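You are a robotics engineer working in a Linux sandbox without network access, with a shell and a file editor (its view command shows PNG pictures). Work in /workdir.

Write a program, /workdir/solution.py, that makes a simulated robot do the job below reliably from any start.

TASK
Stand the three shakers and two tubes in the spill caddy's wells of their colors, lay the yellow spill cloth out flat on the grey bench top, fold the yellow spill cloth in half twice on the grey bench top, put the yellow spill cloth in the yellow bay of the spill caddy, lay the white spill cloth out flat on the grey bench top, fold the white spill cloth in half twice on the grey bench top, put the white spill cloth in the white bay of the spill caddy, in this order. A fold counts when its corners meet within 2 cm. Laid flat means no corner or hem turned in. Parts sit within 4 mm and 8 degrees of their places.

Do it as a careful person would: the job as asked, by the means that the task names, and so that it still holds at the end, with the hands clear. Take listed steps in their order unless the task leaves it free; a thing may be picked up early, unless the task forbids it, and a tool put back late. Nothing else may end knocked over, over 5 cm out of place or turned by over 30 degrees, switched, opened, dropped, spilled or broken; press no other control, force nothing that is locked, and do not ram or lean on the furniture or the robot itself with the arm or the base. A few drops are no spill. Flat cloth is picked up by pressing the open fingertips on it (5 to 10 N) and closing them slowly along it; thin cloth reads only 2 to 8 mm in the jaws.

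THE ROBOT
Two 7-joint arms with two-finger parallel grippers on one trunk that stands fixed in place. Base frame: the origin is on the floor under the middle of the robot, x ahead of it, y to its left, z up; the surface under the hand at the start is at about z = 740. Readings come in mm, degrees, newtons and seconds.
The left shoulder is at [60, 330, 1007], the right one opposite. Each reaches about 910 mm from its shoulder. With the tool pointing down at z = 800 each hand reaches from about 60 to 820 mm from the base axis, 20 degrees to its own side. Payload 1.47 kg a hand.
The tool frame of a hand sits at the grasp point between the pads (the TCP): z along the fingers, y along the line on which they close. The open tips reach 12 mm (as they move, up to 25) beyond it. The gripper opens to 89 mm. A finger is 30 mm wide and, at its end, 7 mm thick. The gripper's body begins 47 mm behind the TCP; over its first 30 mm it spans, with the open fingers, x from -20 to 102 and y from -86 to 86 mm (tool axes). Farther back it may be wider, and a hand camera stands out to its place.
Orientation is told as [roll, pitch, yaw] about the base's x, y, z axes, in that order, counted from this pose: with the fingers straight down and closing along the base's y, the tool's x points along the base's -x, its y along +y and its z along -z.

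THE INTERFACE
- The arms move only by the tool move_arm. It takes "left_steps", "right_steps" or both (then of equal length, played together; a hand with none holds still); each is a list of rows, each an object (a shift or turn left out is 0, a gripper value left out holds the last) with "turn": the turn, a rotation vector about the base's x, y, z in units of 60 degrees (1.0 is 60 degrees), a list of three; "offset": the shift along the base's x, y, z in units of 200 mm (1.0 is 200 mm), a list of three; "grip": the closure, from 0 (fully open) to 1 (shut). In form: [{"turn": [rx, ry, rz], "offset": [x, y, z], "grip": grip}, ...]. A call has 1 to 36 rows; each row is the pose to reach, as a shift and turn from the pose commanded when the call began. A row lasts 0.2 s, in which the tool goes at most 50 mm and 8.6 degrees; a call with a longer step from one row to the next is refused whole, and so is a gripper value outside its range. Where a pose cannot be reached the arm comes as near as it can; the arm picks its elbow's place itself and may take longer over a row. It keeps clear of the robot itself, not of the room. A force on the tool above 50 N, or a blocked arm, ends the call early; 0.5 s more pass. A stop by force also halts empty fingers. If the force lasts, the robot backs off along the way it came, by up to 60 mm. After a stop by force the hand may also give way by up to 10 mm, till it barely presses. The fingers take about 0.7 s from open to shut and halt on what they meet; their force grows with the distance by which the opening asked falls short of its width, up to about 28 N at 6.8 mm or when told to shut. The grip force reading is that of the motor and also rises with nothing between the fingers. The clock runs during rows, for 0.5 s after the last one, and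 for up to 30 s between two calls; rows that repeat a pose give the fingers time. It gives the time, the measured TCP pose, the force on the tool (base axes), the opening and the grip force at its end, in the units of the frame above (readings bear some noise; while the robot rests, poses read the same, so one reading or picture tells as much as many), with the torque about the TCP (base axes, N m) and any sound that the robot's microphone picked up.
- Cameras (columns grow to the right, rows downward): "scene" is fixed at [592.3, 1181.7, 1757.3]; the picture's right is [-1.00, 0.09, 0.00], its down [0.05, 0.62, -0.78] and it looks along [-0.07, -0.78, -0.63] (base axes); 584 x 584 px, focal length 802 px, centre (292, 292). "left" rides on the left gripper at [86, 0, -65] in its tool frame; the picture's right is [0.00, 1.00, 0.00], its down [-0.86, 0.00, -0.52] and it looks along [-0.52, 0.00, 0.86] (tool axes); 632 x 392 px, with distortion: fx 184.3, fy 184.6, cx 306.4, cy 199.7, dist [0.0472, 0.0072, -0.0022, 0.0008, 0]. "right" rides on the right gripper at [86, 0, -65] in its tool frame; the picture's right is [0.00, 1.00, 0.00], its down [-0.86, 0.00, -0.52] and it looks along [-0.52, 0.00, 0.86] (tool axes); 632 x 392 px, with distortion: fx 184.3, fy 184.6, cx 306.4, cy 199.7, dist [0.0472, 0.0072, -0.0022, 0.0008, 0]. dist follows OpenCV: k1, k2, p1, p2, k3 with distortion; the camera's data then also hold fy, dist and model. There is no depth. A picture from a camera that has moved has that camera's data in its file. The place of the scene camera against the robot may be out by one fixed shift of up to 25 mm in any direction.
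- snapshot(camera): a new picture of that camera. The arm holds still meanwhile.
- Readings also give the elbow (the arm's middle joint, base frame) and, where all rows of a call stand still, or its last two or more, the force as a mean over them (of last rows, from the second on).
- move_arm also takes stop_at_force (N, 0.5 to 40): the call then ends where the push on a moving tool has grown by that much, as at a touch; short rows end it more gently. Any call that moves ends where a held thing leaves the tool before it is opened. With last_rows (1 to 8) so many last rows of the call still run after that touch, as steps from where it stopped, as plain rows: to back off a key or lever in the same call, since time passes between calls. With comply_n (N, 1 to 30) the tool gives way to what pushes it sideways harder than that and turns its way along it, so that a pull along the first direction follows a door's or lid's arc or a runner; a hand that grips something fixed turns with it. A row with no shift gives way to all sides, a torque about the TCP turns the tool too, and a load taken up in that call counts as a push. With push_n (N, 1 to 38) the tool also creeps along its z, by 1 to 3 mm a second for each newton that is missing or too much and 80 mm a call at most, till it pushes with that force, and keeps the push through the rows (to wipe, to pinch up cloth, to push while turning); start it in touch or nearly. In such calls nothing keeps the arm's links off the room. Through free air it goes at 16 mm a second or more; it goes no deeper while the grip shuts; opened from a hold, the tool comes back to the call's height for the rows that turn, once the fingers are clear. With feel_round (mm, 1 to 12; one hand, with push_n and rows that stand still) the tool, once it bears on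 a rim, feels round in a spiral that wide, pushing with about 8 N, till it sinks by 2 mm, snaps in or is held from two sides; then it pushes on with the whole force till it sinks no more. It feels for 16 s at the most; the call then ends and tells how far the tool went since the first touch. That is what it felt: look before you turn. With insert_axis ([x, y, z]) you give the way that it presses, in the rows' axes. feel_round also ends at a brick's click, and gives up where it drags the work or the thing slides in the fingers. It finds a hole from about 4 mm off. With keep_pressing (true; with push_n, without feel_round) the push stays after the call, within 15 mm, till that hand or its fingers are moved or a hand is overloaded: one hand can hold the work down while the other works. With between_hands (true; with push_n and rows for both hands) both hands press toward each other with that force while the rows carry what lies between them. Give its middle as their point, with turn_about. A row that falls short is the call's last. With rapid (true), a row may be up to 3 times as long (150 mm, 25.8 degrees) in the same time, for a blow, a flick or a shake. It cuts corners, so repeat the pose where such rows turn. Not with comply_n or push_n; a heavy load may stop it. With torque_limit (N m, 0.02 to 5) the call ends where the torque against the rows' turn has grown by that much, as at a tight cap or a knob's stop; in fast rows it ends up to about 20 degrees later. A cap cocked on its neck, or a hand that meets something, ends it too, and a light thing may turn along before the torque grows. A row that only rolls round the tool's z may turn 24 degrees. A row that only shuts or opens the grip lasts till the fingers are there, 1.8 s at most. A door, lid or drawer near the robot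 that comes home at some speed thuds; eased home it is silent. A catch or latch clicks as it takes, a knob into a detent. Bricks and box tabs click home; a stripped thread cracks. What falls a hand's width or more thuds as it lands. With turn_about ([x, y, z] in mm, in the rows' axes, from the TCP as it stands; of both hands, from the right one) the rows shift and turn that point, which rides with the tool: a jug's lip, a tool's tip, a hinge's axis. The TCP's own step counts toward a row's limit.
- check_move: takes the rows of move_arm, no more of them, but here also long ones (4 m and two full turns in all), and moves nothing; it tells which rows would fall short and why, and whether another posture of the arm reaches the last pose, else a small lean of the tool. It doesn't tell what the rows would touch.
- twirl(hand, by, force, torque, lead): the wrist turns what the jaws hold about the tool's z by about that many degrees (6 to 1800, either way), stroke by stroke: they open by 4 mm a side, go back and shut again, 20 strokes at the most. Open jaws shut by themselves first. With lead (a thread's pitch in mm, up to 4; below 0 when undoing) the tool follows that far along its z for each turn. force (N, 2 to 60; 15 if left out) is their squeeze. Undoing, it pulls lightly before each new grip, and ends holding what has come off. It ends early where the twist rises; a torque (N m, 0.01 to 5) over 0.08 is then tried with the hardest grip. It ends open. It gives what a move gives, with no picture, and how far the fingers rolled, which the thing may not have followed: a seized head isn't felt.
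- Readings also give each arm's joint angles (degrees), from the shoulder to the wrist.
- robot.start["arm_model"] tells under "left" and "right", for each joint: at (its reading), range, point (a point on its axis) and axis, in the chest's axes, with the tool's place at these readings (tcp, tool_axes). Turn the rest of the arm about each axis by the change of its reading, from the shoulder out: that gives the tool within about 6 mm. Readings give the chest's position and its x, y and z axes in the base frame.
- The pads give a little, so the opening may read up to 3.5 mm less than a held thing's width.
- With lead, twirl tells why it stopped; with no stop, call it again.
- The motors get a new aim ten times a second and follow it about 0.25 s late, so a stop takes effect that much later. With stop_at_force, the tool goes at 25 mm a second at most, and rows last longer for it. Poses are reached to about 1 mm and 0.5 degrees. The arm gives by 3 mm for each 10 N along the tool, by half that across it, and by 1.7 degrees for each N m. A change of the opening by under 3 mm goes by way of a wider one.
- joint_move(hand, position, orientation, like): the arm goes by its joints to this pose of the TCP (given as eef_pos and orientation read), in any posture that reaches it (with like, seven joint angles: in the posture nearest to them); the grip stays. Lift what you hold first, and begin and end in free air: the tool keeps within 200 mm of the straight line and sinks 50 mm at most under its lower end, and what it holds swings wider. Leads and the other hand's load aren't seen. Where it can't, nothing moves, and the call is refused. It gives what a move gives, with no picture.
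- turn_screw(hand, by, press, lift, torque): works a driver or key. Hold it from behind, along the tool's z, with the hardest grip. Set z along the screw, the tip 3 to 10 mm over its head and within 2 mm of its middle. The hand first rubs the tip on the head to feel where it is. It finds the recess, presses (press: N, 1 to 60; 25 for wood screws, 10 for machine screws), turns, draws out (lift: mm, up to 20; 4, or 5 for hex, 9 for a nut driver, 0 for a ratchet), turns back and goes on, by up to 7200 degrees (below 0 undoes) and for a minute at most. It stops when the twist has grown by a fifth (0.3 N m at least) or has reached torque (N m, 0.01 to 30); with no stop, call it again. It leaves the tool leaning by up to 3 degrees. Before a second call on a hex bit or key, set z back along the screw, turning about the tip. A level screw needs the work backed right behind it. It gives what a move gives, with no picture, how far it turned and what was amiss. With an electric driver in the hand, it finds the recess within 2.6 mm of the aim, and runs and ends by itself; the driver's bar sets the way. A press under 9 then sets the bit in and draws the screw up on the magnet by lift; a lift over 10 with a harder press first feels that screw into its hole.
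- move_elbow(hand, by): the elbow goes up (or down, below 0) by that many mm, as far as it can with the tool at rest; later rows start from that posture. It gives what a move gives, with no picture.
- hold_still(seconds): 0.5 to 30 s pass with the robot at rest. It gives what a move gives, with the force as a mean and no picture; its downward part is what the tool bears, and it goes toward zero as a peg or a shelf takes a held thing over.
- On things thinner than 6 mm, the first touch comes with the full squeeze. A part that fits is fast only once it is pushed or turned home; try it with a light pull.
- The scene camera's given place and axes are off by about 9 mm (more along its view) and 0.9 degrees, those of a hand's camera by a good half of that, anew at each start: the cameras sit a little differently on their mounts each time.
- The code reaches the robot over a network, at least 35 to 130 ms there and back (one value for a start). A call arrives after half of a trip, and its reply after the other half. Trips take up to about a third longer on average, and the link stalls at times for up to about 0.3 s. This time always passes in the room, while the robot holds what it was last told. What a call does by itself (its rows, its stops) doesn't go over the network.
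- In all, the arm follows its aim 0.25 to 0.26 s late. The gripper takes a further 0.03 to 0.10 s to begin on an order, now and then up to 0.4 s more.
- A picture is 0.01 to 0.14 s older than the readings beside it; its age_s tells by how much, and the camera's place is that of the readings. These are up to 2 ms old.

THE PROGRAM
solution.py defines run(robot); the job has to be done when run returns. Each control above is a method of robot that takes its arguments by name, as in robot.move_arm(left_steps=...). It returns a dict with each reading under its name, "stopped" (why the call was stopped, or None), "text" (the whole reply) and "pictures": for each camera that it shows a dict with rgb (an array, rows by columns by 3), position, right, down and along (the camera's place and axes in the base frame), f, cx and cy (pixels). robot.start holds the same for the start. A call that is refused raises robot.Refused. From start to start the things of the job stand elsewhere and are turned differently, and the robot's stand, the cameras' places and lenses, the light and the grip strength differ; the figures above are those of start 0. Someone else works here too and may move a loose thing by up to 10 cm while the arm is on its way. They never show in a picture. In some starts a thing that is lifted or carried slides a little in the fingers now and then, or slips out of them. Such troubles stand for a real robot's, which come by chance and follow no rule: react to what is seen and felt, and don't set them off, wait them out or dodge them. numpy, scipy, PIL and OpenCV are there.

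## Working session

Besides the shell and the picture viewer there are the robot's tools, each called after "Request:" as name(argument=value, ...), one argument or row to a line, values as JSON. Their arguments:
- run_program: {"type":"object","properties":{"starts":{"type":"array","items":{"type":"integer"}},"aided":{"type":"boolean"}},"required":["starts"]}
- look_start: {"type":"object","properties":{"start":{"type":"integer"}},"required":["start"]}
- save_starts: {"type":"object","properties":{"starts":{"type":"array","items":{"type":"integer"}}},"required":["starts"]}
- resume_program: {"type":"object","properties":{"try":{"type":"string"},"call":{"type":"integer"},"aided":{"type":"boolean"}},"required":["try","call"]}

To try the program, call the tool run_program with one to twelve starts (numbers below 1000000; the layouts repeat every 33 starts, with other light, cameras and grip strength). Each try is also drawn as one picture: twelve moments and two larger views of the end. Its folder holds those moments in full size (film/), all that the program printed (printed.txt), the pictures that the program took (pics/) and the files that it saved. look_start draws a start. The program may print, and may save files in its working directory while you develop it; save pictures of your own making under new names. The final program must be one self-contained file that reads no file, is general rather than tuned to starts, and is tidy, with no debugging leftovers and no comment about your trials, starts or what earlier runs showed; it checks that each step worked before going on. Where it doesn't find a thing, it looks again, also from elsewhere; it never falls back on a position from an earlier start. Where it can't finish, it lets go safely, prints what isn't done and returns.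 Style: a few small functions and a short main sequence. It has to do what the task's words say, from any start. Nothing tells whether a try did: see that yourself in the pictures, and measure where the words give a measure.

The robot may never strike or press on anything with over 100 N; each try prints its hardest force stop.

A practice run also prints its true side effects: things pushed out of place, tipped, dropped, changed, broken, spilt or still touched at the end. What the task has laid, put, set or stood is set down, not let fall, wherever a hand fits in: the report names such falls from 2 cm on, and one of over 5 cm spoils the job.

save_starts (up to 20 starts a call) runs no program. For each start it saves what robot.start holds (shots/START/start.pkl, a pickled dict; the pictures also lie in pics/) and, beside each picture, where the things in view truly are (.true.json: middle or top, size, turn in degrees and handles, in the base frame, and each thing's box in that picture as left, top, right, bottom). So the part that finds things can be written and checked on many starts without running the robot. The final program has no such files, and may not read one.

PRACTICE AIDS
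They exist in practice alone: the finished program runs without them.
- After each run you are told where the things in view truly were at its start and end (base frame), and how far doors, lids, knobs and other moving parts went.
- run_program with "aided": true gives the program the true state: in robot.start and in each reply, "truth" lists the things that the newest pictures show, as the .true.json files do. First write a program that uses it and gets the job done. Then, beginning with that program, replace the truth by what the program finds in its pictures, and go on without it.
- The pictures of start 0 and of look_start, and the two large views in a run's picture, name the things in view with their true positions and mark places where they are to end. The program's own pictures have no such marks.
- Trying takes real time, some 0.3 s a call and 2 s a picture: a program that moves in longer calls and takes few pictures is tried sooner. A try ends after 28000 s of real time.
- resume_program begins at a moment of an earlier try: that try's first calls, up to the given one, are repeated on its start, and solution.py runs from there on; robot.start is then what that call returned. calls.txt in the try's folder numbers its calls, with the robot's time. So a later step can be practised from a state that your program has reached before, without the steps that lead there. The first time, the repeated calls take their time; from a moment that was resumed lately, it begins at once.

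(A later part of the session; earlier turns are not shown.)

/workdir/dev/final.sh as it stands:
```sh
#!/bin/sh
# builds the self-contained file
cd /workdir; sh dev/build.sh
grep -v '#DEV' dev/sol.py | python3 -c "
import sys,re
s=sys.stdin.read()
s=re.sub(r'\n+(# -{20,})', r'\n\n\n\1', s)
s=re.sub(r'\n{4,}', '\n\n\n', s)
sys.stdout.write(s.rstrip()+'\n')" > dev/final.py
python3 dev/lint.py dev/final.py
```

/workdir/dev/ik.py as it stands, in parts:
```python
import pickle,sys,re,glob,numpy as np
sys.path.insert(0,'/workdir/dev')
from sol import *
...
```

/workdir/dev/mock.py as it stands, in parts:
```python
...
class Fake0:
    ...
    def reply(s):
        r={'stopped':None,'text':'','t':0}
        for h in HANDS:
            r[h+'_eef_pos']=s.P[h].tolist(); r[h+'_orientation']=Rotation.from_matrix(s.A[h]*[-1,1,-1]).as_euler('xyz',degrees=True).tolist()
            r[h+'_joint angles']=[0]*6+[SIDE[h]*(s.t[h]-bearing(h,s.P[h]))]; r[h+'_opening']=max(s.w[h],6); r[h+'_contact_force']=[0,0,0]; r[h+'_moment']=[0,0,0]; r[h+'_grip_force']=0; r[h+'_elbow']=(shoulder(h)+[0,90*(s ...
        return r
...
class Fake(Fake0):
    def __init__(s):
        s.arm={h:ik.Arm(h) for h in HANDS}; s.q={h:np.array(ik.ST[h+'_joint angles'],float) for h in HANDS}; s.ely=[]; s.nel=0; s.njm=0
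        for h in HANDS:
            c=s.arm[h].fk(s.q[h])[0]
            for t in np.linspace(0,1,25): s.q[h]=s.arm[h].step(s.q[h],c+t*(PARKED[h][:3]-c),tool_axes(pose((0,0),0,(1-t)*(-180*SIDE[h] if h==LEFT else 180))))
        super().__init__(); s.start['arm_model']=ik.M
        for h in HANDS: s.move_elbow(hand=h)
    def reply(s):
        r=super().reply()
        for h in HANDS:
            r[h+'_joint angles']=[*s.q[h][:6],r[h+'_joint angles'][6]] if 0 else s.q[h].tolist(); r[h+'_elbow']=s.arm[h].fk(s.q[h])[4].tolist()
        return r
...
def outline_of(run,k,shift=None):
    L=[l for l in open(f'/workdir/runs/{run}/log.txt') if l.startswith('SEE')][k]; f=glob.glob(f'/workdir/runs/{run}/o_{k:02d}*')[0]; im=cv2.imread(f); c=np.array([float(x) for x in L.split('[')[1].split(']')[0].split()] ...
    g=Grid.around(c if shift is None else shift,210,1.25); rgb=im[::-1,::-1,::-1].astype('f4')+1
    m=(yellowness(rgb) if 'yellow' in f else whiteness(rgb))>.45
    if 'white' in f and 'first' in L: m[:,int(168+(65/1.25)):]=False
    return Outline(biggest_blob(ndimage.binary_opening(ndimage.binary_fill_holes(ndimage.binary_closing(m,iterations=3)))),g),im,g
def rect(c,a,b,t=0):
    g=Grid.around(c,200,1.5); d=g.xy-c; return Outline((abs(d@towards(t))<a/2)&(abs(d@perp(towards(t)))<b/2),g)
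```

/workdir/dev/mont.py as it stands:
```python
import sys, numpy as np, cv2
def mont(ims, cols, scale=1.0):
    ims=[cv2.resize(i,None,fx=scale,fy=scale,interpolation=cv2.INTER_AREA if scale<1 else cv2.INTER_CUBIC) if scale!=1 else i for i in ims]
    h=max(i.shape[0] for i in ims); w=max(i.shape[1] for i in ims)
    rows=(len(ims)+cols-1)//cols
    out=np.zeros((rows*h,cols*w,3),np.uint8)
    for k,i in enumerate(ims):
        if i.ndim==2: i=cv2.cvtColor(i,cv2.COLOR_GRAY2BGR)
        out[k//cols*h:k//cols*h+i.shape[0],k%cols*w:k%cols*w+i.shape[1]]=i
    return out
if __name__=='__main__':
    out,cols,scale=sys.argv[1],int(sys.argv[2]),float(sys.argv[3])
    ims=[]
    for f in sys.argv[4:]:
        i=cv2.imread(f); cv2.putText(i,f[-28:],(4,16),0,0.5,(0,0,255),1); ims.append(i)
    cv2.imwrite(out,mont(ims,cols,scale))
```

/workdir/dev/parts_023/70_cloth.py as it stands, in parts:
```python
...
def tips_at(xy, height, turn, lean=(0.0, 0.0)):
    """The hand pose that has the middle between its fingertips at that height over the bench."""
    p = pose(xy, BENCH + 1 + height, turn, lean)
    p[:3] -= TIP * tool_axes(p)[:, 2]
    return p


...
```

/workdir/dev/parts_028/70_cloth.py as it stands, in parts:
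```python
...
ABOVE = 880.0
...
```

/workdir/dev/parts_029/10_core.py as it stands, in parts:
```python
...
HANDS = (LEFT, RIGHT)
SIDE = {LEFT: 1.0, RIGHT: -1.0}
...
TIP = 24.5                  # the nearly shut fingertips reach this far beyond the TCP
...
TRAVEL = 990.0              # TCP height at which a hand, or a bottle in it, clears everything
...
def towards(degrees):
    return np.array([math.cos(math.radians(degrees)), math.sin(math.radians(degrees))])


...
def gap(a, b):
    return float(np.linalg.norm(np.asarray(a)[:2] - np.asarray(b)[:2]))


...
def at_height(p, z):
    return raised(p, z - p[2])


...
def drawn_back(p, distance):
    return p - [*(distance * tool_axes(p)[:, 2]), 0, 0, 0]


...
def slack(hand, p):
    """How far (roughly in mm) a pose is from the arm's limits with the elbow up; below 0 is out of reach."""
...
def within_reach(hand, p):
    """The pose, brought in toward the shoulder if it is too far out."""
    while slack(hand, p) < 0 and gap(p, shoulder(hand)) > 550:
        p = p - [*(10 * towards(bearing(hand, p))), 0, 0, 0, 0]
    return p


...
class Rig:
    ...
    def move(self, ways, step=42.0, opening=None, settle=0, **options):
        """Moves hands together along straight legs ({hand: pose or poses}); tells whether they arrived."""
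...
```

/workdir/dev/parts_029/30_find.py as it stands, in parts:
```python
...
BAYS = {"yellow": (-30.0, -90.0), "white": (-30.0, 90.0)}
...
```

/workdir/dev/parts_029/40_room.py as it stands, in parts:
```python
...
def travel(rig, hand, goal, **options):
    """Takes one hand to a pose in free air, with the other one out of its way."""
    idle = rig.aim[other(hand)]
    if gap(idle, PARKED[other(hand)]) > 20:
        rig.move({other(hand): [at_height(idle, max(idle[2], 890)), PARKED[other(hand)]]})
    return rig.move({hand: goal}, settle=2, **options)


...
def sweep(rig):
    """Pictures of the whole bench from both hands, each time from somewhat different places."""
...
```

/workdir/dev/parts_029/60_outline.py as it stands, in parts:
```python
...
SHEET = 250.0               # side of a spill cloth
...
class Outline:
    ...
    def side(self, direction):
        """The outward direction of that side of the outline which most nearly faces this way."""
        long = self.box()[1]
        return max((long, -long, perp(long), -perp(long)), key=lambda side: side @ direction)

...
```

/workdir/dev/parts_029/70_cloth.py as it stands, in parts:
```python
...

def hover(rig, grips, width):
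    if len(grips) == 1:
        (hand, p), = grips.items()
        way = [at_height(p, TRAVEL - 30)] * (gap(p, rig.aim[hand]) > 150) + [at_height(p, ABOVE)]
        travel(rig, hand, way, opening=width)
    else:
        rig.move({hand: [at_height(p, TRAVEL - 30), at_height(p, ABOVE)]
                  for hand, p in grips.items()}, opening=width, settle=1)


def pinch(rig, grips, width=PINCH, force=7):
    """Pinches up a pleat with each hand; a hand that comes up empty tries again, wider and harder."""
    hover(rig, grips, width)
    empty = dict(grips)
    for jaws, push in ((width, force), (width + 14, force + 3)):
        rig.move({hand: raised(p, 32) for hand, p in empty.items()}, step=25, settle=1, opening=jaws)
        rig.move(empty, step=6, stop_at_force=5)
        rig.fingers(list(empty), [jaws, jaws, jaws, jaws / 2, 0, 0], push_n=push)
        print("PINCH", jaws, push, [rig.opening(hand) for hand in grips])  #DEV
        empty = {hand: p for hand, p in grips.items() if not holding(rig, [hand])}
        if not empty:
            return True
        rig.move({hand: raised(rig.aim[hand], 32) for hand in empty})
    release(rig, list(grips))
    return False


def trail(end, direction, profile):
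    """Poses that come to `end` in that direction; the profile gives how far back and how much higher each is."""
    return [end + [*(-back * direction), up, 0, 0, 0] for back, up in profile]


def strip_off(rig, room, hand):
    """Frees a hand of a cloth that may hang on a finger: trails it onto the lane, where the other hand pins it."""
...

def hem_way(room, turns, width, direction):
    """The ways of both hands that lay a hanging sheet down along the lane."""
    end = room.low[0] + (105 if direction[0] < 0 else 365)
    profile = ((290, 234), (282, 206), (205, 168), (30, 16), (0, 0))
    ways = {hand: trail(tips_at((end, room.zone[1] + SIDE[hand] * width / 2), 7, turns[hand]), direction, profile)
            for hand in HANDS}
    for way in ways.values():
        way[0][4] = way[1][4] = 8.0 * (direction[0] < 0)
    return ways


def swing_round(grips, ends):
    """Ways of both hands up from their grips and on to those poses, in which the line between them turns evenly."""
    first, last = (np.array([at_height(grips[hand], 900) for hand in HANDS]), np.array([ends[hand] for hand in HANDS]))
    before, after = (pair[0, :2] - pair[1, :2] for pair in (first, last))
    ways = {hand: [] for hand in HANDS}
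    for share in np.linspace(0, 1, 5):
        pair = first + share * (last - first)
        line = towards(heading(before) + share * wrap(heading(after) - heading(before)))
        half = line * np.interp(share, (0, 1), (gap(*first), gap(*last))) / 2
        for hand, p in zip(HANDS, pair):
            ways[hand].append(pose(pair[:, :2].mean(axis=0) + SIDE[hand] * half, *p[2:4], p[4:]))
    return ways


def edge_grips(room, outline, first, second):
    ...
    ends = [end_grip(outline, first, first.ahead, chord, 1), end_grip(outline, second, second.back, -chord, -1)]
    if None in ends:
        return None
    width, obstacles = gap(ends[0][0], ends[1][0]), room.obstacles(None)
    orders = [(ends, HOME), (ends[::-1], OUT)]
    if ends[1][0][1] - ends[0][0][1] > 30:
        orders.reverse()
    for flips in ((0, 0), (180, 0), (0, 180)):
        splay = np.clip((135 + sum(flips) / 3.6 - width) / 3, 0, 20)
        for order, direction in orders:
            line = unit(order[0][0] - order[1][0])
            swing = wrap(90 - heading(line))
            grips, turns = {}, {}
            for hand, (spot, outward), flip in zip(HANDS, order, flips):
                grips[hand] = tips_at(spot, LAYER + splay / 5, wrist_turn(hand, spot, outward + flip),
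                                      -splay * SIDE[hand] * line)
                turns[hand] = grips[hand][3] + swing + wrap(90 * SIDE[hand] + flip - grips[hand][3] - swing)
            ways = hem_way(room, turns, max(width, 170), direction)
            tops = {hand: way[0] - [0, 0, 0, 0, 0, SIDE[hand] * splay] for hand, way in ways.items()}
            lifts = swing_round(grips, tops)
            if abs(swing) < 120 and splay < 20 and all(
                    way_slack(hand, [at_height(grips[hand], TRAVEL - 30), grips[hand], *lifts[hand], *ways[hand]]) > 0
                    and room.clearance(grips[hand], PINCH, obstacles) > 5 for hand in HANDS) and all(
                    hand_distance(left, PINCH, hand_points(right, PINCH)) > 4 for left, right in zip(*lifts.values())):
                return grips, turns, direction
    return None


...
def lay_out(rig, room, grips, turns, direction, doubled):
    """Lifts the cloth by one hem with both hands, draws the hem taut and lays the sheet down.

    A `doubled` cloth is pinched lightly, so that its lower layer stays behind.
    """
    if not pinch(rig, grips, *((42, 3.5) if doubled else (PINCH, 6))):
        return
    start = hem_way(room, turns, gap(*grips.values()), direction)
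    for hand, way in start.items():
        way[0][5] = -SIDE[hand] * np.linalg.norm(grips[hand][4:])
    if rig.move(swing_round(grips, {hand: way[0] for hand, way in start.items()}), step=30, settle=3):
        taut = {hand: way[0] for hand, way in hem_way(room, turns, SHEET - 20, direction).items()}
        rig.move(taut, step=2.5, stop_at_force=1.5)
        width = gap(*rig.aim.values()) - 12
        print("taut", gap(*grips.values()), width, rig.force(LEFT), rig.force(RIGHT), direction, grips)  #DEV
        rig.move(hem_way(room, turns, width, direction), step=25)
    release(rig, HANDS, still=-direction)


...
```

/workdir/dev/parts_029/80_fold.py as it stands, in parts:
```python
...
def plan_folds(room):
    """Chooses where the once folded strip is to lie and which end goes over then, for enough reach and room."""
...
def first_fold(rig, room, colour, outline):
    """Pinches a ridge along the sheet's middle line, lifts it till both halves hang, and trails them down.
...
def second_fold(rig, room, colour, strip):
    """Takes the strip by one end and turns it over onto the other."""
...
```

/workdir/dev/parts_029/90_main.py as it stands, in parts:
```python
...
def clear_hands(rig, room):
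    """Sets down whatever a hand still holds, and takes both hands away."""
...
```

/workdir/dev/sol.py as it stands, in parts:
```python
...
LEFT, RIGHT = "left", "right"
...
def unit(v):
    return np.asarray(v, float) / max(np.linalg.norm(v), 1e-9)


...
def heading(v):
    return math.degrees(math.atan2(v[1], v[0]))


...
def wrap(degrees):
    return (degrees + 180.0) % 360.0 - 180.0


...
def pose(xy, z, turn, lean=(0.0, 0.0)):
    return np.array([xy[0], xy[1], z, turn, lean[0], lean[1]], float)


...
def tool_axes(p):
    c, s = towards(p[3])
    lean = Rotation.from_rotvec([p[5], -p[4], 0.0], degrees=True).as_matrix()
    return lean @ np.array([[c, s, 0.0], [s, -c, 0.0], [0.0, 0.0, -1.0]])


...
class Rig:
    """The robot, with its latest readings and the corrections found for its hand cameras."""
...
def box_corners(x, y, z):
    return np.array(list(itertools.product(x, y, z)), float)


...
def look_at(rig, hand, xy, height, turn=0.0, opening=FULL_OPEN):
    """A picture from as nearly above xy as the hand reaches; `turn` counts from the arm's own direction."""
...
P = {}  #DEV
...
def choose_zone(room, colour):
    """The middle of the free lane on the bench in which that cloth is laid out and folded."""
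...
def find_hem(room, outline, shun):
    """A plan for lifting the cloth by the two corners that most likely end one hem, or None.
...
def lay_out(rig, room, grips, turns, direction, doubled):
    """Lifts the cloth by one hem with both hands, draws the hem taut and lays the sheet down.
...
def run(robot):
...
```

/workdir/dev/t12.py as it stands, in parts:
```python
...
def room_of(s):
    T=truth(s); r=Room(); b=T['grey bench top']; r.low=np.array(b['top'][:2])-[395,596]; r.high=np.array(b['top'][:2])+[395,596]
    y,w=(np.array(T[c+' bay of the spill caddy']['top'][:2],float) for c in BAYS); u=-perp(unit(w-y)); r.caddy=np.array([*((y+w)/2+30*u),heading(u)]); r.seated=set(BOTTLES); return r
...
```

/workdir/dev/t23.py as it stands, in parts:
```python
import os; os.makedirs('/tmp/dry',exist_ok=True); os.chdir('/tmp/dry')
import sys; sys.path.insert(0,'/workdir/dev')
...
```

```bash
cd /workdir && python3 - <<'E'
p='dev/parts/70_cloth.py'; s=open(p).read()
old=s[s.index('def hem_way('):s.index('def swing_round(')]
new='''def splay_for(width, flipped):
    """How far the hands must slant apart with their fingertips that close; more if a camera faces the other hand."""
    return np.clip((135 + 50 * flipped - width) / 3, 0, 20)


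def tip_gap(poses):
    return gap(*(drawn_back(poses[hand], -TIP) for hand in HANDS))


def hem_way(room, turns, width, direction):
    """The ways of both hands that lay a hanging sheet down along the lane."""
    end = room.low[0] + (105 if direction[0] < 0 else 365)
    splay = splay_for(width, any(SIDE[hand] * towards(turns[hand])[1] < 0 for hand in HANDS))
    profile, ways = ((290, 234), (282, 206), (205, 168), (30, 16), (0, 0)), {}
    for hand in HANDS:
        spot = (end, room.zone[1] + SIDE[hand] * width / 2)
        ways[hand] = trail(tips_at(spot, 7 + splay / 5, turns[hand], (0, -SIDE[hand] * splay)), direction, profile)
        ways[hand][0][4] = ways[hand][1][4] = 8.0 * (direction[0] < 0)
    return ways


def tops(ways):
    return {hand: way[0] for hand, way in ways.items()}


'''
s=s.replace(old,new)
s=s.replace("splay = np.clip((135 + sum(flips) / 3.6 - width) / 3, 0, 20)","splay = splay_for(width, any(flips))")
s=s.replace('''            tops = {hand: way[0] - [0, 0, 0, 0, 0, SIDE[hand] * splay] for hand, way in ways.items()}
            lifts = swing_round(grips, tops)
            if abs(swing) < 120 and splay < 20 and all(''','''            lifts = swing_round(grips, tops(hem_way(room, turns, width, direction)))
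            if abs(swing) < 120 and splay < 17 and all(''')
old=s[s.index('    start = hem_way(room, turns, gap(*grips.values()), direction)'):s.index('        print("taut"')]
new='''    lifts = swing_round(grips, tops(hem_way(room, turns, tip_gap(grips), direction)))
    if rig.move(lifts, step=30, settle=3):
        rig.move(tops(hem_way(room, turns, SHEET - 20, direction)), step=2.5, stop_at_force=1.5)
        width = tip_gap(rig.aim) - 12
'''
s=s.replace(old,new)
open(p,'w').write(s)
E
sh dev/final.sh; cat dev/parts/60_outline.py | sed -n 75,120p; sed -n 1,40p dev/devx2.py | cut -c1-220; cat dev/t12.py | head -20 | cut -c1-250
```

```text
unused globals []
lines 1939 longest 120
        middle, sides, turn = cv2.minAreaRect(self.points.astype(np.float32))
        return np.array(middle), towards(turn + 90 * (sides[1] > sides[0])), max(sides), min(sides)


def cloth_mask(views, room, colour, grid):
    """The cells covered by that cloth, and the cells that are in sight."""
    feature, seen = mosaic(views, grid, CLOTH, CLOTH_FEATURES[colour])
    valid = seen & (beyond_caddy(room.caddy, grid.xy) > 2) & (room.inside(grid.xy) > (14 if colour == "white" else -80))
    bare = (valid & ~ndimage.binary_dilation(feature > 0.45, iterations=int(12 / grid.step))).astype(np.float32)
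    blur = lambda image: cv2.GaussianBlur(image, (0, 0), 45 / grid.step)
    mask = valid & (feature - blur(feature * bare) / (blur(bare) + 0.02) > 0.45)
    mask = ndimage.binary_fill_holes(ndimage.binary_closing(mask, iterations=2))
    return biggest_blob(ndimage.binary_opening(mask)), seen


def trace_cloth(rig, room, colour):
    """The cloth's outline, from as many pictures as it takes to see all round it; None if it is not there."""
    views, spot = [], room.cloths[colour]
    while True:
        middle = room.cloths[colour]
        hand = RIGHT if gap(middle, shoulder(RIGHT)) < 760 and middle[1] < room.zone[1] + 170 else LEFT
        views.append(look_at(rig, hand, spot, 1120))
        grid = Grid.around(middle, 330, 1.5)
        mask, seen = cloth_mask(views, room, colour, grid)
        if mask.sum() * grid.step ** 2 < 3000:
            return None
        room.cloths[colour] = grid.xy[mask].mean(axis=0)
        unseen = ndimage.binary_dilation(mask, iterations=4) & ~seen
        if not unseen.any() or len(views) == 3:
            report(Outline(mask, grid), views, colour)  #DEV
            return Outline(mask, grid)
        spot = (grid.xy[biggest_blob(unseen)].mean(axis=0) * 2 + room.cloths[colour]) / 3


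def report(o, views, colour):  #DEV
    import glob  #DEV
    g = Grid.around(o.centre, 210, 1.25); im = np.dstack([mosaic(views, g, CLOTH, lambda r: r[..., k])[0] for k in (2, 1, 0)])  #DEV
    im = np.clip(im, 0, 255).astype("u1")[::-1, ::-1].copy(); px = lambda p: tuple(int(v) for v in ((g.xy[-1, -1] - p) / 1.25)[::-1])  #DEV
    for p in o.points[::12]: cv2.circle(im, px(p), 0, (0, 0, 255), 1)  #DEV
    for c in o.corners: cv2.putText(im, f"{c.angle:.0f}/{c.flaw:.1f}", px(c.place), 0, .4, (255, 0, 0), 1)  #DEV
    n = len(glob.glob("o_*.png")); b = o.box()  #DEV
    cv2.putText(im, f"{P.get('tag', '')} {o.area ** .5:.0f} {b[2]:.0f}x{b[3]:.0f}", (3, 330), 0, .5, (0, 0, 255), 1); cv2.imwrite(f"o_{n:02d}_{colour}.png", im)  #DEV
    print("SEE", n, colour, P.get("tag"), len(views), o.centre, f"side {o.area ** .5:.1f} box {b[2]:.1f} {b[3]:.1f}", [(round(c.angle), round(float(c.flaw), 1)) for c in o.corners])  #DEV
P = {}  #DEV


from sol import *
from devx import save,u8,text
def close(rgb,outline,outer,short):
    im=u8(rgb*165/np.median(rgb[:40,:40,1])); px=lambda p:tuple(int(x) for x in ((p+64)/.6)[::-1])
    cv2.circle(im,px(outer-short+2),1,(0,0,255),-1); cv2.circle(im,px(outer),1,(255,0,0),-1); im=im[10:140,10:140].transpose(1,0,2).copy()
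    b=outline.box(); g=np.linalg.norm(np.maximum(short-5.5,0)); text(im,f'{b[2]:.0f}x{b[3]:.0f} {g:.1f}'); save(im,P['tag'])
    print('GAP',P['tag'],f'{b[2]:.0f} {b[3]:.0f} short {short[0]-5.5:.1f} {short[1]-5.5:.1f} gap {g:.1f}')
def bay(view,room,colour,grid,mask):
    a=np.arange(-104,104,.8); u=towards(room.caddy[2]); xy=bay_middle(room,colour)+a[None,:,None]*u-a[:,None,None]*perp(u)
    rgb=view.sample(np.dstack([xy,np.full(xy.shape[:2],754.)]))[0]; im=u8(rgb*175/np.percentile(rgb[...,1],90))
    ij=((xy-grid.low)/grid.step).round().astype(int).clip(0,mask.shape[0]-1); m=mask[ij[...,0],ij[...,1]]
    im[m&~ndimage.binary_erosion(m)&(np.indices(m.shape).sum(0)%5==0)]=(0,255,0); save(im,'view')
P['close']=close; P['bay']=bay
from off import *
np.set_printoptions(precision=0,suppress=True)
def room_of(s):
    T=truth(s); r=Room(); b=T['grey bench top']; r.low=np.array(b['top'][:2])-[395,596]; r.high=np.array(b['top'][:2])+[395,596]
    y,w=(np.array(T[c+' bay of the spill caddy']['top'][:2],float) for c in BAYS); u=-perp(unit(w-y)); r.caddy=np.array([*((y+w)/2+30*u),heading(u)]); r.seated=set(BOTTLES); return r
if __name__=='__main__':
  for s in range(33):
    r=room_of(s); out=[]
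    for c in BAYS:
        choose_zone(r,c); turns={LEFT:90,RIGHT:-90}
        sl=[min(way_slack(h,hem_way(r,turns,205,d)[h]) for h in HANDS) for d in (HOME,OUT)]
        xy=on_caddy(r.caddy,BAYS[c],0)[:2]; ob=r.obstacles(None); res=[]
        for k in range(4):
            for lean in (0,10,20,30,40):
                t=wrist_turn(RIGHT,xy,r.caddy[2]+90*k); p=pose(xy,782,t,lean*towards(bearing(RIGHT,xy)))
                if way_slack(RIGHT,[p,at_height(p,930)])>0: break
            res.append(f'{lean}/{r.clearance(p,60,ob):.0f}')
        out.append(f'z{r.zone[1]:4.0f} lay {sl[0]:.0f} {sl[1]:.0f} bay {xy} '+' '.join(res))
    print(s,' | '.join(out))
```

```bash
cd /workdir/dev && cat > t30.py <<'E'
import os; os.makedirs('/tmp/dry',exist_ok=True); os.chdir('/tmp/dry')
import sys; sys.path.insert(0,'/workdir/dev')
from off import *
from t12 import room_of
import sol, io, contextlib, traceback, types, re
from mock import Fake0, Fake, rect, outline_of
import ik
np.set_printoptions(precision=0,suppress=True,linewidth=200)
def boxes(w):
    h=w/2; return np.array([[(-16,-h-12,-15),(16,h+12,TIP)],[(-20,-h-42,-47),(20,h+42,-15)],[(-25,-80,-80),(108,80,-47)],[(-56,-55,-300),(108,55,-77)]],float)
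def pts(w): return np.vstack([box_corners(*np.linspace(*b,5).T) for b in boxes(w)])
def apart(f):
    d=[]
    for a,b in (HANDS,HANDS[::-1]):
        loc=(((f.P[a]+pts(f.w[a])@f.A[a].T)-f.P[b])@f.A[b])[:,None]; B=boxes(f.w[b]); e=np.maximum(B[:,0]-loc,loc-B[:,1])
        d.append((np.linalg.norm(np.maximum(e,0),axis=-1)+np.minimum(e.max(-1),0)).min())
    return min(d)
class F(Fake0):
    def __init__(s): super().__init__(); s.start['arm_model']=ik.M; s.near=[]; s.early=False
    def row(s,h): pass
    def move_arm(s,**kw):
        n=max(len(kw.get(h+'_steps',[])) for h in HANDS); stop=s.early and kw.get('stop_at_force')==1.5; n=min(n,2) if stop else n
        P0={h:s.P[h].copy() for h in HANDS}; A0={h:s.A[h].copy() for h in HANDS}; where=[f.name+':'+str(f.lineno) for f in traceback.extract_stack()[-6:-2] if f.name not in('move','play','one')]
        for k in range(n):
            for h in HANDS:
                if h+'_steps' in kw:
                    r=kw[h+'_steps'][k]; s.P[h]=P0[h]+200*np.array(r['offset']); s.A[h]=Rotation.from_rotvec(60*np.array(r['turn']),degrees=True).as_matrix()@A0[h]
                    s.w[h]=max(6,88.6*(1-r['grip'])) if 'grip' in r else s.w[h]; A=s.A[h]
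                    lean=unit(A[:2,2])*math.degrees(math.acos(np.clip(-A[2,2],-1,1))); t=-heading(tool_axes(pose((0,0),0,0,lean)).T@A[:,0]); s.t[h]+=wrap(t-s.t[h])
            if gap(s.P[LEFT],s.P[RIGHT])<330: s.near.append((round(apart(s),1),where,k,n,s.P[LEFT].copy(),round(s.t[LEFT]),s.P[RIGHT].copy(),round(s.t[RIGHT])))
        r=s.reply(); r['stopped']='x' if stop else None; return r
sol.Rig.rows_at_once=lambda s,h,p:min(36,len(p)); sol.Rig.centre_elbows=lambda *a:None
def one(run):
    out=[]; L=[l for l in open(f'/workdir/runs/{run}/log.txt') if l.startswith('SEE')]; r=room_of(int(run.split('start')[1])%33)
    for k,l in enumerate(L[:-1]):
        if ' lay ' not in L[k+1]: continue
        choose_zone(r,l.split()[2])
        try: o=outline_of(run,k)[0]
        except Exception: continue
        plan=find_hem(r,o,[])
        if plan is None: out.append(None); continue
        for early in (True,False):
            f=F(); f.early=early; rig=Rig(f)
            with contextlib.redirect_stdout(io.StringIO()):
                look_at(rig,RIGHT,r.zone+[30,0],1120); lay_out(rig,r,*plan,False); look_at(rig,RIGHT,r.zone+[30,0],1120)
            out.append((min(f.near,key=lambda x:x[0]),run,k,early,round(tip_gap(plan[0]))))
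    return out
if __name__=='__main__':
    from multiprocessing import Pool
    runs=[os.path.basename(d) for p in sys.argv[1:] for d in sorted(glob.glob(f'/workdir/runs/{p}_start*'))]
    with Pool(8) as p: R=sum(p.map(one,runs),[])
    print(len(R),sum(x is None for x in R)); R=sorted([x for x in R if x],key=lambda x:x[0][0]); print(np.percentile([x[0][0] for x in R],[0,1,5,10,25,50]))
    for x in R[:24]: print(x)
E
time python3 t30.py 028 029 2>&1 | sed 's/array//g' | cut -c1-260
```

```text
758 30
[-43. -34. -21. -14.  13.  72.]
((np.float64(-42.6), ['lay_out:1453', 'pinch:1240', 'hover:1234'], 8, 14, ([339., 116., 973.]), 14, ([489., 123., 974.]), 36), '029_start455', 3, True, 200)
((np.float64(-42.6), ['lay_out:1453', 'pinch:1240', 'hover:1234'], 8, 14, ([339., 116., 973.]), 14, ([489., 123., 974.]), 36), '029_start455', 3, False, 200)
((np.float64(-41.8), ['lay_out:1453', 'pinch:1240', 'hover:1234'], 8, 14, ([295., 118., 973.]), 7, ([445., 104., 974.]), 30), '029_start484', 3, True, 198)
((np.float64(-41.8), ['lay_out:1453', 'pinch:1240', 'hover:1234'], 8, 14, ([295., 118., 973.]), 7, ([445., 104., 974.]), 30), '029_start484', 3, False, 198)
((np.float64(-35.2), ['lay_out:1453', 'pinch:1240', 'hover:1234'], 7, 13, ([327., 141., 974.]), 16, ([453., 104., 975.]), 23), '029_start458', 19, True, 166)
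((np.float64(-35.2), ['lay_out:1453', 'pinch:1240', 'hover:1234'], 7, 13, ([327., 141., 974.]), 16, ([453., 104., 975.]), 23), '029_start458', 19, False, 166)
((np.float64(-34.6), ['lay_out:1453', 'pinch:1240', 'hover:1234'], 8, 14, ([311., 123., 973.]), 17, ([445.,  90., 974.]), 25), '029_start429', 36, True, 177)
((np.float64(-34.6), ['lay_out:1453', 'pinch:1240', 'hover:1234'], 8, 14, ([311., 123., 973.]), 17, ([445.,  90., 974.]), 25), '029_start429', 36, False, 177)
((np.float64(-32.6), ['lay_out:1453', 'pinch:1240', 'hover:1234'], 9, 15, ([350.,  61., 972.]), 29, ([491.,  47., 973.]), 25), '028_start428', 1, True, 195)
((np.float64(-32.6), ['lay_out:1453', 'pinch:1240', 'hover:1234'], 9, 15, ([350.,  61., 972.]), 29, ([491.,  47., 973.]), 25), '028_start428', 1, False, 195)
((np.float64(-31.0), ['lay_out:1453', 'pinch:1240', 'hover:1234'], 10, 16, ([330.,  21., 971.]), 14, ([488.,  -9., 972.]), 23), '028_start403', 17, True, 187)
((np.float64(-31.0), ['lay_out:1453', 'pinch:1240', 'hover:1234'], 10, 16, ([330.,  21., 971.]), 14, ([488.,  -9., 972.]), 23), '028_start403', 17, False, 187)
((np.float64(-28.5), ['lay_out:1453', 'pinch:1240', 'hover:1234'], 7, 13, ([316., 148., 974.]), 11, ([459., 100., 975.]), 21), '028_start425', 74, True, 188)
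((np.float64(-28.5), ['lay_out:1453', 'pinch:1240', 'hover:1234'], 7, 13, ([316., 148., 974.]), 11, ([459., 100., 975.]), 21), '028_start425', 74, False, 188)
((np.float64(-27.2), ['lay_out:1453', 'pinch:1240', 'hover:1234'], 7, 13, ([352., 122., 974.]), 24, ([492.,  96., 975.]), 24), '028_start423', 1, True, 198)
((np.float64(-27.2), ['lay_out:1453', 'pinch:1240', 'hover:1234'], 7, 13, ([352., 122., 974.]), 24, ([492.,  96., 975.]), 24), '028_start423', 1, False, 198)
((np.float64(-27.0), ['lay_out:1453', 'pinch:1240', 'hover:1234'], 7, 13, ([334., 137., 974.]), 11, ([458.,  87., 975.]), 20), '028_start425', 54, True, 155)
((np.float64(-27.0), ['lay_out:1453', 'pinch:1240', 'hover:1234'], 7, 13, ([334., 137., 974.]), 11, ([458.,  87., 975.]), 20), '028_start425', 54, False, 155)
((np.float64(-26.5), ['lay_out:1453', 'pinch:1240', 'hover:1234'], 11, 17, ([398., -15., 970.]), 8, ([559., -55., 971.]), 19), '028_start423', 2, True, 193)
((np.float64(-26.5), ['lay_out:1453', 'pinch:1240', 'hover:1234'], 11, 17, ([398., -15., 970.]), 8, ([559., -55., 971.]), 19), '028_start423', 2, False, 193)
((np.float64(-26.3), ['lay_out:1453', 'pinch:1240', 'hover:1234'], 8, 14, ([305., 106., 973.]), 10, ([466.,  65., 974.]), 21), '029_start444', 11, True, 203)
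((np.float64(-26.3), ['lay_out:1453', 'pinch:1240', 'hover:1234'], 8, 14, ([305., 106., 973.]), 10, ([466.,  65., 974.]), 21), '029_start444', 11, False, 203)
((np.float64(-25.7), ['lay_out:1453', 'pinch:1240', 'hover:1234'], 8, 14, ([308., 112., 973.]), 8, ([452.,  56., 974.]), 14), '029_start484', 58, True, 177)
((np.float64(-25.7), ['lay_out:1453', 'pinch:1240', 'hover:1234'], 8, 14, ([308., 112., 973.]), 8, ([452.,  56., 974.]), 14), '029_start484', 58, False, 177)
real	1m5.:00s
user	1m58.348s
sys	0m1.759s
```

```bash
cd /workdir && python3 - <<'E'
p='dev/parts/70_cloth.py'; s=open(p).read()
old=s[s.index('def hover('):s.index('def pinch(')]
new='''def hover(rig, grips, width):
    """Brings the hands over their grips; of two hands, the left one comes in last and from the side."""
    first = RIGHT if RIGHT in grips else LEFT
    p = grips[first]
    way = [at_height(p, TRAVEL - 30)] * (gap(p, rig.aim[first]) > 150) + [at_height(p, ABOVE)]
    travel(rig, first, way, opening=width)
    if len(grips) == 2:
        aside = grips[LEFT] + [*(55 * unit((grips[LEFT] - p)[:2])), 0, 0, 0, 0]
        rig.move({LEFT: [at_height(aside, TRAVEL - 30), at_height(grips[LEFT], ABOVE)]}, opening=width, settle=1)


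'''
s=s.replace(old,new); open(p,'w').write(s)
p='dev/t30.py'; s=open(p).read()
s=s.replace("out.append((min(f.near,key=lambda x:x[0]),run,k,early,round(tip_gap(plan[0]))))","out+=[(min(g,key=lambda x:x[0]),run,k,early,round(tip_gap(plan[0]))) for _,g in itertools.groupby(f.near,lambda x:x[1])]")
s=s[:s.index("    print(len(R)")]+'''    print(len(R),sum(x is None for x in R)); R=sorted([x for x in R if x],key=lambda x:x[0][0]); G=collections.defaultdict(list)
    for x in R: G[str(x[0][1])].append(x)
    for k,g in G.items():
        print(k,len(g),np.percentile([x[0][0] for x in g],[0,1,5,10,25,50]))
        for x in g[:6:2]:
            if x[0][0]<0: print('    ',x[0][0],*x[0][2:],*x[1:])
'''
s=s.replace("            if gap(s.P[LEFT],s.P[RIGHT])<330:","""            for h in HANDS:
                A=s.A[h]; sl=slack(h,np.array([*s.P[h],s.t[h],*unit(A[:2,2])*math.degrees(math.acos(np.clip(-A[2,2],-1,1)))])) if h+'_steps' in kw else 9
                if sl<0: s.low.append((round(sl),['slack',h]+where,k,n,s.P[h].copy(),round(s.t[h])))
            if gap(s.P[LEFT],s.P[RIGHT])<330:""").replace("itertools.groupby(f.near,","itertools.groupby(f.near+f.low,")
open(p,'w').write(s)
E
sh dev/final.sh; cd dev; time python3 t30.py 028 029 2>&1 | sed 's/array//g' | cut -c1-220
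```

```text
unused globals []
lines 1940 longest 120
7462 30
['lay_out:1454', 'pinch:1241', 'hover:1236'] 728 [-22. -16.  11.  16.  25.  72.]
     -21.5 4 13 [534. 313. 991.] 3 [407. 219. 880.] 1 029_start484 41 True 178
     -19.1 5 15 [333. 212. 992.] 9 [500. 139. 880.] 33 029_start455 3 True 200
     -18.9 6 15 [298. 183. 985.] 14 [458. 116. 880.] 21 029_start429 36 True 177
['slack', 'left', 'lay_out:1454', 'pinch:1241', 'hover:1236'] 2 [-16. -16. -16. -16. -16. -16.]
     -16 11 16 [669.  58. 960.] 21 028_start428 9 True 149
['slack', 'left', 'lay_out:1462', 'release:1224', 'fingers:262'] 14 [-9. -9. -8. -8. -8. -8.]
     -9 4 7 [289. 259. 774.] 90 028_start405 54 True 150
     -8 4 7 [289. 289. 772.] -90 028_start405 39 False 210
     -8 4 7 [289. 289. 772.] 90 028_start405 47 False 211
['slack', 'left', 'lay_out:1462', 'release:1225', 'withdraw:1212'] 14 [-7. -7. -7. -6. -4. -4.]
     -7 0 7 [289. 264. 796.] 90 028_start405 54 True 150
     -4 0 7 [289. 289. 795.] -90 028_start405 34 False 196
     -4 0 7 [289. 289. 795.] -90 028_start405 39 False 210
['mapstar:48', 'lay_out:1457'] 728 [ 9. 11. 13. 15. 24. 72.]
['lay_out:1454', 'pinch:1244'] 728 [ 9. 12. 16. 19. 26. 72.]
['lay_out:1454', 'pinch:1245'] 728 [ 9. 12. 16. 19. 26. 72.]
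['lay_out:1454', 'pinch:1246', 'fingers:262'] 728 [ 9. 12. 16. 19. 26. 72.]
['lay_out:1462', 'release:1225', 'withdraw:1212'] 728 [10. 11. 16. 26. 54. 87.]
['look_at:720', 'travel:709'] 728 [10. 11. 16. 26. 54. 87.]
['mapstar:48', 'lay_out:1461'] 728 [21. 22. 26. 29. 54. 87.]
['lay_out:1462', 'release:1224', 'fingers:262'] 728 [21. 22. 26. 30. 54. 87.]
['mapstar:48', 'lay_out:1458'] 728 [26. 26. 27. 29. 38. 88.]
['pinch:1241', 'hover:1233', 'travel:710'] 54 [ 36.  36.  55.  65.  86. 118.]
['look_at:720', 'travel:710'] 68 [120. 120. 120. 120. 120. 121.]
real	1m26.464s
user	2m42.288s
sys	0m1.557s
```

```bash
cd /workdir && python3 - <<'E'
p='dev/parts/70_cloth.py'; s=open(p).read()
old=s[s.index('        aside = grips[LEFT] + [*(55'):s.index('def pinch(')]
new='''        last = at_height(grips[LEFT], ABOVE)
        apart = unit((last - p)[:2])
        detour = within_reach(LEFT, pose(last[:2] + 60 * apart + [0, 130 * abs(apart[0])], 930, last[3], last[4:]))
        rig.move({LEFT: [detour, last]}, opening=width, settle=1)


'''
s=s.replace(old,new); open(p,'w').write(s)
E
sh dev/final.sh; cd dev; time python3 t30.py 028 029 2>&1 | sed 's/array//g' | cut -c1-220 | head -12
```

```text
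unused globals []
lines 1942 longest 120
7460 30
['slack', 'left', 'lay_out:1464', 'release:1224', 'fingers:262'] 14 [-9. -9. -8. -8. -8. -8.]
     -9 4 7 [289. 259. 774.] 90 028_start405 54 True 150
     -8 4 7 [289. 289. 772.] -90 028_start405 39 False 210
     -8 4 7 [289. 289. 772.] 90 028_start405 47 False 211
['slack', 'left', 'lay_out:1464', 'release:1225', 'withdraw:1212'] 14 [-7. -7. -7. -6. -4. -4.]
     -7 0 7 [289. 264. 796.] 90 028_start405 54 True 150
     -4 0 7 [289. 289. 795.] -90 028_start405 34 False 196
     -4 0 7 [289. 289. 795.] -90 028_start405 39 False 210
['lay_out:1456', 'pinch:1243', 'hover:1238'] 728 [ 1. 11. 15. 18. 26. 72.]
['mapstar:48', 'lay_out:1459'] 728 [ 9. 11. 13. 15. 24. 72.]
['lay_out:1456', 'pinch:1246'] 728 [ 9. 12. 16. 19. 26. 72.]
real	1m7.906s
user	2m11.037s
sys	0m1.234s
```

```bash
cd /workdir/dev && cat > t31.py <<'E'
from t30 import *
sys.modules['devx']=types.SimpleNamespace(save=lambda *a:None,u8=lambda a:np.clip(a,0,255).astype('u1')[...,::-1].copy(),text=lambda *a:None)
import devx2
def one(s):
    r=room_of(s); f=F(); rig=Rig(f)
    with contextlib.redirect_stdout(io.StringIO()):
      for c in BAYS:
        choose_zone(r,c); plan_folds(r); sweep(rig)
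        for a in (0,25,-25,44,-44):
            look_at(rig,RIGHT,r.zone+[30,0],1120); first_fold(rig,r,c,rect(r.zone+[30,0],249,249,a))
        look_at(rig,RIGHT,r.strip,1120); second_fold(rig,r,c,rect(r.strip-[10,0],128,258,2)); look_at(rig,RIGHT,r.strip,1120)
        for h in HANDS: strip_off(rig,r,h)
        sweep(rig); look_at(rig,LEFT,r.zone+[30,250],1120); first_fold(rig,r,c,rect(r.zone+[30,0],249,249,a)); clear_hands(rig,r)
    return [(min(g,key=lambda x:x[0]),s) for _,g in itertools.groupby(f.near+f.low,lambda x:x[1])]
from multiprocessing import Pool
with Pool(8) as p: R=sorted(sum(p.map(one,range(0,33,2)),[]),key=lambda x:x[0][0])
G=collections.defaultdict(list)
for x in R: G[str(x[0][1])].append(x)
for k,g in list(G.items())[:14]: print(k,len(g),np.percentile([x[0][0] for x in g],[0,10,50]),*g[0][0][2:],g[0][1])
E
python3 t31.py 2>&1 | sed 's/array//g' | cut -c1-220
```

```text
['slack', 'left', 'first_fold:1556', 'pinch:1243', 'hover:1238'] 39 [-61. -60. -38.] 28 34 [328. 219. 930.] -216 8
['slack', 'left', 'first_fold:1556', 'pinch:1246'] 39 [-31. -29. -28.] 0 5 [420.  83. 860.] 144 6
['slack', 'left', 'first_fold:1556', 'pinch:1247'] 39 [-31. -29. -28.] 0 6 [420.  83. 794.] 144 6
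['slack', 'left', 'first_fold:1556', 'pinch:1248', 'fingers:262'] 39 [-31. -29. -28.] 0 6 [420.  83. 768.] 144 6
['slack', 'left', 'mapstar:48', 'first_fold:1559'] 39 [-31. -29. -28.] 0 21 [420.  83. 786.] 144 6
['slack', 'right', 'pinch:1243', 'hover:1233', 'travel:710'] 56 [-28. -24.  -7.] 23 26 [370.  83. 880.] -124 28
['slack', 'right', 'first_fold:1556', 'pinch:1246'] 56 [-28. -24.  -7.] 0 5 [370.  83. 860.] -124 28
['slack', 'right', 'first_fold:1556', 'pinch:1247'] 56 [-28. -24.  -7.] 0 6 [370.  83. 794.] -124 28
['slack', 'right', 'first_fold:1556', 'pinch:1248', 'fingers:262'] 56 [-28. -24.  -7.] 0 6 [370.  83. 768.] -124 28
['slack', 'right', 'mapstar:48', 'first_fold:1559'] 56 [-28. -24.  -7.] 0 22 [370.  83. 786.] -124 28
['mapstar:48', 'first_fold:1559'] 204 [-10.   9.  59.] 23 36 [330.  94. 898.] -89 [403. -56. 898.] -58 0
['mapstar:48', 'strip_off:1274'] 68 [50. 50. 50.] 4 7 [404.  69. 778.] 90 [404. -29. 777.] -90 0
['mapstar:48', 'strip_off:1275', 'fingers:262'] 68 [52. 52. 52.] 0 4 [404.  69. 778.] 90 [404. -29. 766.] -90 0
['mapstar:48', 'strip_off:1273'] 68 [57. 57. 57.] 18 20 [404.  69. 778.] 90 [404. -29. 806.] -90 0
```

```bash
cd /workdir/dev && sed -i 's/(0,25,-25,44,-44)/(12,-12,0)/' t31.py && python3 t31.py 2>&1 | sed 's/array//g' | cut -c1-220; cd ..; python3 - <<'E'
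import re,glob,numpy as np
# real joint-7 and 'short by' messages over the last runs
import collections
c=collections.Counter(); j=[]
for f in glob.glob('/workdir/runs/02[89]_start*/log.txt'):
    prev=''
    for l in open(f):
        if 'short by' in l: c[re.sub(r'[\d.]+','N',l.split('(')[1][:60])]+=1
        for m in re.findall(r'J\[([^\]]*)\]',l): j.append([int(x) for x in m.split(',')])
print(c); j=np.array(j); print(j.min(0),j.max(0),(abs(j[:,6])>162).sum(),len(j))
E
```

```text
['mapstar:48', 'strip_off:1274'] 68 [50. 50. 50.] 4 7 [404.  69. 778.] 90 [404. -29. 777.] -90 0
['mapstar:48', 'strip_off:1275', 'fingers:262'] 68 [52. 52. 52.] 0 4 [404.  69. 778.] 90 [404. -29. 766.] -90 0
['mapstar:48', 'strip_off:1273'] 68 [57. 57. 57.] 18 20 [404.  69. 778.] 90 [404. -29. 806.] -90 0
['mapstar:48', 'strip_off:1278'] 68 [64. 64. 64.] 0 12 [404.  76. 795.] 90 [404. -29. 766.] -90 0
['first_fold:1556', 'pinch:1243', 'hover:1238'] 136 [65. 65. 65.] 14 16 [450. 108. 880.] 88 [413. -67. 880.] -92 0
['first_fold:1556', 'pinch:1246'] 136 [65. 65. 65.] 0 5 [450. 108. 860.] 88 [413. -67. 860.] -92 0
['first_fold:1556', 'pinch:1247'] 136 [65. 65. 65.] 0 6 [450. 108. 794.] 88 [413. -67. 794.] -92 0
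['first_fold:1556', 'pinch:1248', 'fingers:262'] 136 [65. 65. 65.] 0 6 [450. 108. 768.] 88 [413. -67. 768.] -92 0
['mapstar:48', 'first_fold:1559'] 136 [65. 65. 65.] 0 18 [450. 108. 786.] 88 [413. -67. 786.] -92 0
['mapstar:48', 'strip_off:1270'] 48 [ 65. 110. 188.] 1 13 [ 400.  450. 1030.] 0 [ 404.  282. 1023.] -90 28
['strip_off:1269', 'travel:710'] 48 [ 67. 110. 188.] 7 10 [ 400.  450. 1030.] 0 [ 404.  287. 1048.] -90 28
['first_fold:1560', 'unroll:1533'] 136 [68. 68. 68.] 0 5 [504. 110. 774.] 90 [504. -70. 774.] -90 0
['first_fold:1560', 'unroll:1534', 'fingers:262'] 136 [68. 68. 68.] 0 3 [504. 110. 758.] 90 [504. -70. 758.] -90 0
['first_fold:1560', 'unroll:1535', 'fingers:262'] 136 [68. 68. 68.] 0 8 [508. 110. 758.] 90 [508. -70. 758.] -90 0
Counter({'row N: joint N, N at its end ': 4, 'row N: the arm would meet the other arm; short by N mm an': 2, "row N: the arm would meet the robot's body; short by N mm": 2, 'row N: the arm would meet the other arm; short by N mm a': 2, 'row N: joint N at its end ': 1, 'row N: the arm is stretched; short by N mm and N degrees': 1, 'row N: the arm would meet the other arm; short by N mm and': 1})
[-175 -116 -122   23  -80  -70 -158] [127  83 175 183 104 146 176] 64 20559
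```

```bash
cd /workdir && cat > /tmp/ff.py <<'E'
import re,glob,numpy as np,sys
v=lambda s:np.array(s.split(','),float)
R=[]
for f in sorted(glob.glob(f'/workdir/runs/{sys.argv[1]}_start*/log.txt')):
    L=open(f).readlines()
    for i,l in enumerate(L):
        m=re.findall(r'([LR])\d+ \[([^\]]*)\] \[([^\]]*)\] F\[([^\]]*)\] w(\S+)',l)
        if len(m)==2:
            p=[v(x[1]) for x in m]; F=[v(x[3]) for x in m]; d=(p[0]-p[1]); d/=np.linalg.norm(d)
            if F[0]@d>4 and F[1]@d<-4: continue
        for x in m:
            F=v(x[3]); p=v(x[1]); o=re.search(r'\{[^}]*\}',l)
            if np.linalg.norm(F)>14 or (np.linalg.norm(F)>4 and p[2]>850):
                nxt=next((k.split()[0]+' '+' '.join(k.split()[3:4]) for k in L[i+1:i+40] if not k.startswith(' ')),'')
                R.append((round(np.linalg.norm(F),1),f[14:26],i+1,x[0],p.tolist(),F.tolist(),x[4],o and o[0],nxt))
R.sort(reverse=True); print(len(R))
for r in R[:28]: print(*r)
print('high');
for r in [r for r in R if r[4][2]>850][:14]: print(*r)
E
python3 /tmp/ff.py 029 | cut -c1-200
```

```text
39
25.7 029_start484 397 L [401.5, 69.6, 779.8] [0.1, 5.5, 25.1] 14.1 None SEE slide
23.1 029_start458 385 L [409.6, 30.5, 780.6] [1.3, 5.1, 22.5] 13.5 None SEE slide
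23.0 029_start444 353 L [396.1, 42.7, 780.9] [0.1, 5.6, 22.3] 8.9 None SEE slide
21.5 029_start460 414 L [400.8, -5.1, 779.7] [-0.8, 5.6, 20.7] 11.1 None SEE slide
20.5 029_start481 891 L [466.3, 50.3, 779.0] [0.0, 4.8, 19.9] 17.8 None SEE slide
18.4 029_start448 291 L [457.8, 49.8, 778.8] [-0.8, 5.1, 17.7] 18.9 None SEE slide
17.7 029_start484 1277 L [394.6, 118.2, 779.8] [4.9, -0.9, 17.0] 11.6 None SEE slide
17.6 029_start451 403 L [409.2, 77.5, 777.6] [-0.2, 4.2, 17.1] 14.3 None SEE slide
17.0 029_start442 524 L [408.3, 7.4, 778.6] [-0.3, 3.2, 16.7] 16.5 None SEE slide
15.3 029_start517 313 L [570.6, 208.3, 780.9] [-4.3, -0.7, 14.7] 7.4 None SEE lay
15.3 029_start429 648 L [414.9, -21.6, 778.1] [-1.0, 4.3, 14.7] 17.3 None SEE slide
14.3 029_start484 1292 R [280.8, 120.7, 780.5] [4.8, 0.4, 13.5] 3.7 None SEE drag
6.2 029_start484 499 L [261.7, 189.1, 900.4] [-0.4, -6.2, 0.4] 4.5 None SEE fold1
6.2 029_start481 1236 R [328.1, -15.9, 1002.8] [-0.1, 6.1, -1.0] 4.3 None taut [
5.8 029_start481 1432 L [327.5, 194.2, 1003.1] [0.0, -5.7, -0.9] 4.5 {'hand': 'left', 'by': 150} taut [-0.1
5.5 029_start481 1431 L [327.5, 194.2, 1003.1] [-1.0, -5.4, -0.5] 4.5 None taut [-0.1
5.4 029_start481 275 L [327.4, 193.1, 1003.4] [0.0, -5.4, -0.5] 5.3 {'hand': 'left', 'by': 150} taut [
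5.3 029_start484 761 R [279.4, 37.1, 919.5] [-0.4, -5.3, -0.4] 50.4 None SEE lay
5.3 029_start455 387 L [642.3, 201.1, 1004.9] [0.4, -5.3, 0.6] 4.9 None taut [-0.5
5.2 029_start481 274 L [327.1, 193.2, 1003.2] [0.6, -5.2, -0.2] 5.3 None taut [
5.1 029_start484 500 L [261.9, 188.9, 900.6] [0.3, -5.0, -1.0] 4.5 {'hand': 'left', 'by': 150} SEE fold1
5.1 029_start484 499 R [262.6, 17.5, 900.2] [-0.3, 5.1, -0.1] 5.8 None SEE fold1
5.1 029_start481 1236 L [325.4, 192.5, 1003.8] [-0.8, -5.0, 0.4] 6.1 None taut [
4.9 029_start484 794 R [267.8, 12.9, 1003.9] [0.5, 4.7, -1.2] 3.8 {'stop_at_force': 1.5} taut [-0.1
4.9 029_start484 792 L [268.0, 220.8, 1002.8] [-0.5, -4.7, 1.1] 4.8 {'hand': 'left', 'by': 150} taut [-0.1
4.9 029_start455 387 R [641.4, -3.5, 1002.0] [0.6, 4.9, -0.3] 3.8 None taut [-0.5
4.8 029_start481 1431 R [326.9, -13.4, 1002.1] [0.6, 4.7, -0.6] 4.5 None taut [-0.1
4.8 029_start481 1237 R [327.8, -15.7, 1002.7] [-0.2, 4.8, -0.5] 4.3 {'stop_at_force': 1.5} taut [
high
6.2 029_start484 499 L [261.7, 189.1, 900.4] [-0.4, -6.2, 0.4] 4.5 None SEE fold1
6.2 029_start481 1236 R [328.1, -15.9, 1002.8] [-0.1, 6.1, -1.0] 4.3 None taut [
5.8 029_start481 1432 L [327.5, 194.2, 1003.1] [0.0, -5.7, -0.9] 4.5 {'hand': 'left', 'by': 150} taut [-0.1
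5.5 029_start481 1431 L [327.5, 194.2, 1003.1] [-1.0, -5.4, -0.5] 4.5 None taut [-0.1
5.4 029_start481 275 L [327.4, 193.1, 1003.4] [0.0, -5.4, -0.5] 5.3 {'hand': 'left', 'by': 150} taut [
5.3 029_start484 761 R [279.4, 37.1, 919.5] [-0.4, -5.3, -0.4] 50.4 None SEE lay
5.3 029_start455 387 L [642.3, 201.1, 1004.9] [0.4, -5.3, 0.6] 4.9 None taut [-0.5
5.2 029_start481 274 L [327.1, 193.2, 1003.2] [0.6, -5.2, -0.2] 5.3 None taut [
5.1 029_start484 500 L [261.9, 188.9, 900.6] [0.3, -5.0, -1.0] 4.5 {'hand': 'left', 'by': 150} SEE fold1
5.1 029_start484 499 R [262.6, 17.5, 900.2] [-0.3, 5.1, -0.1] 5.8 None SEE fold1
5.1 029_start481 1236 L [325.4, 192.5, 1003.8] [-0.8, -5.0, 0.4] 6.1 None taut [
4.9 029_start484 794 R [267.8, 12.9, 1003.9] [0.5, 4.7, -1.2] 3.8 {'stop_at_force': 1.5} taut [-0.1
4.9 029_start484 792 L [268.0, 220.8, 1002.8] [-0.5, -4.7, 1.1] 4.8 {'hand': 'left', 'by': 150} taut [-0.1
4.9 029_start455 387 R [641.4, -3.5, 1002.0] [0.6, 4.9, -0.3] 3.8 None taut [-0.5
```

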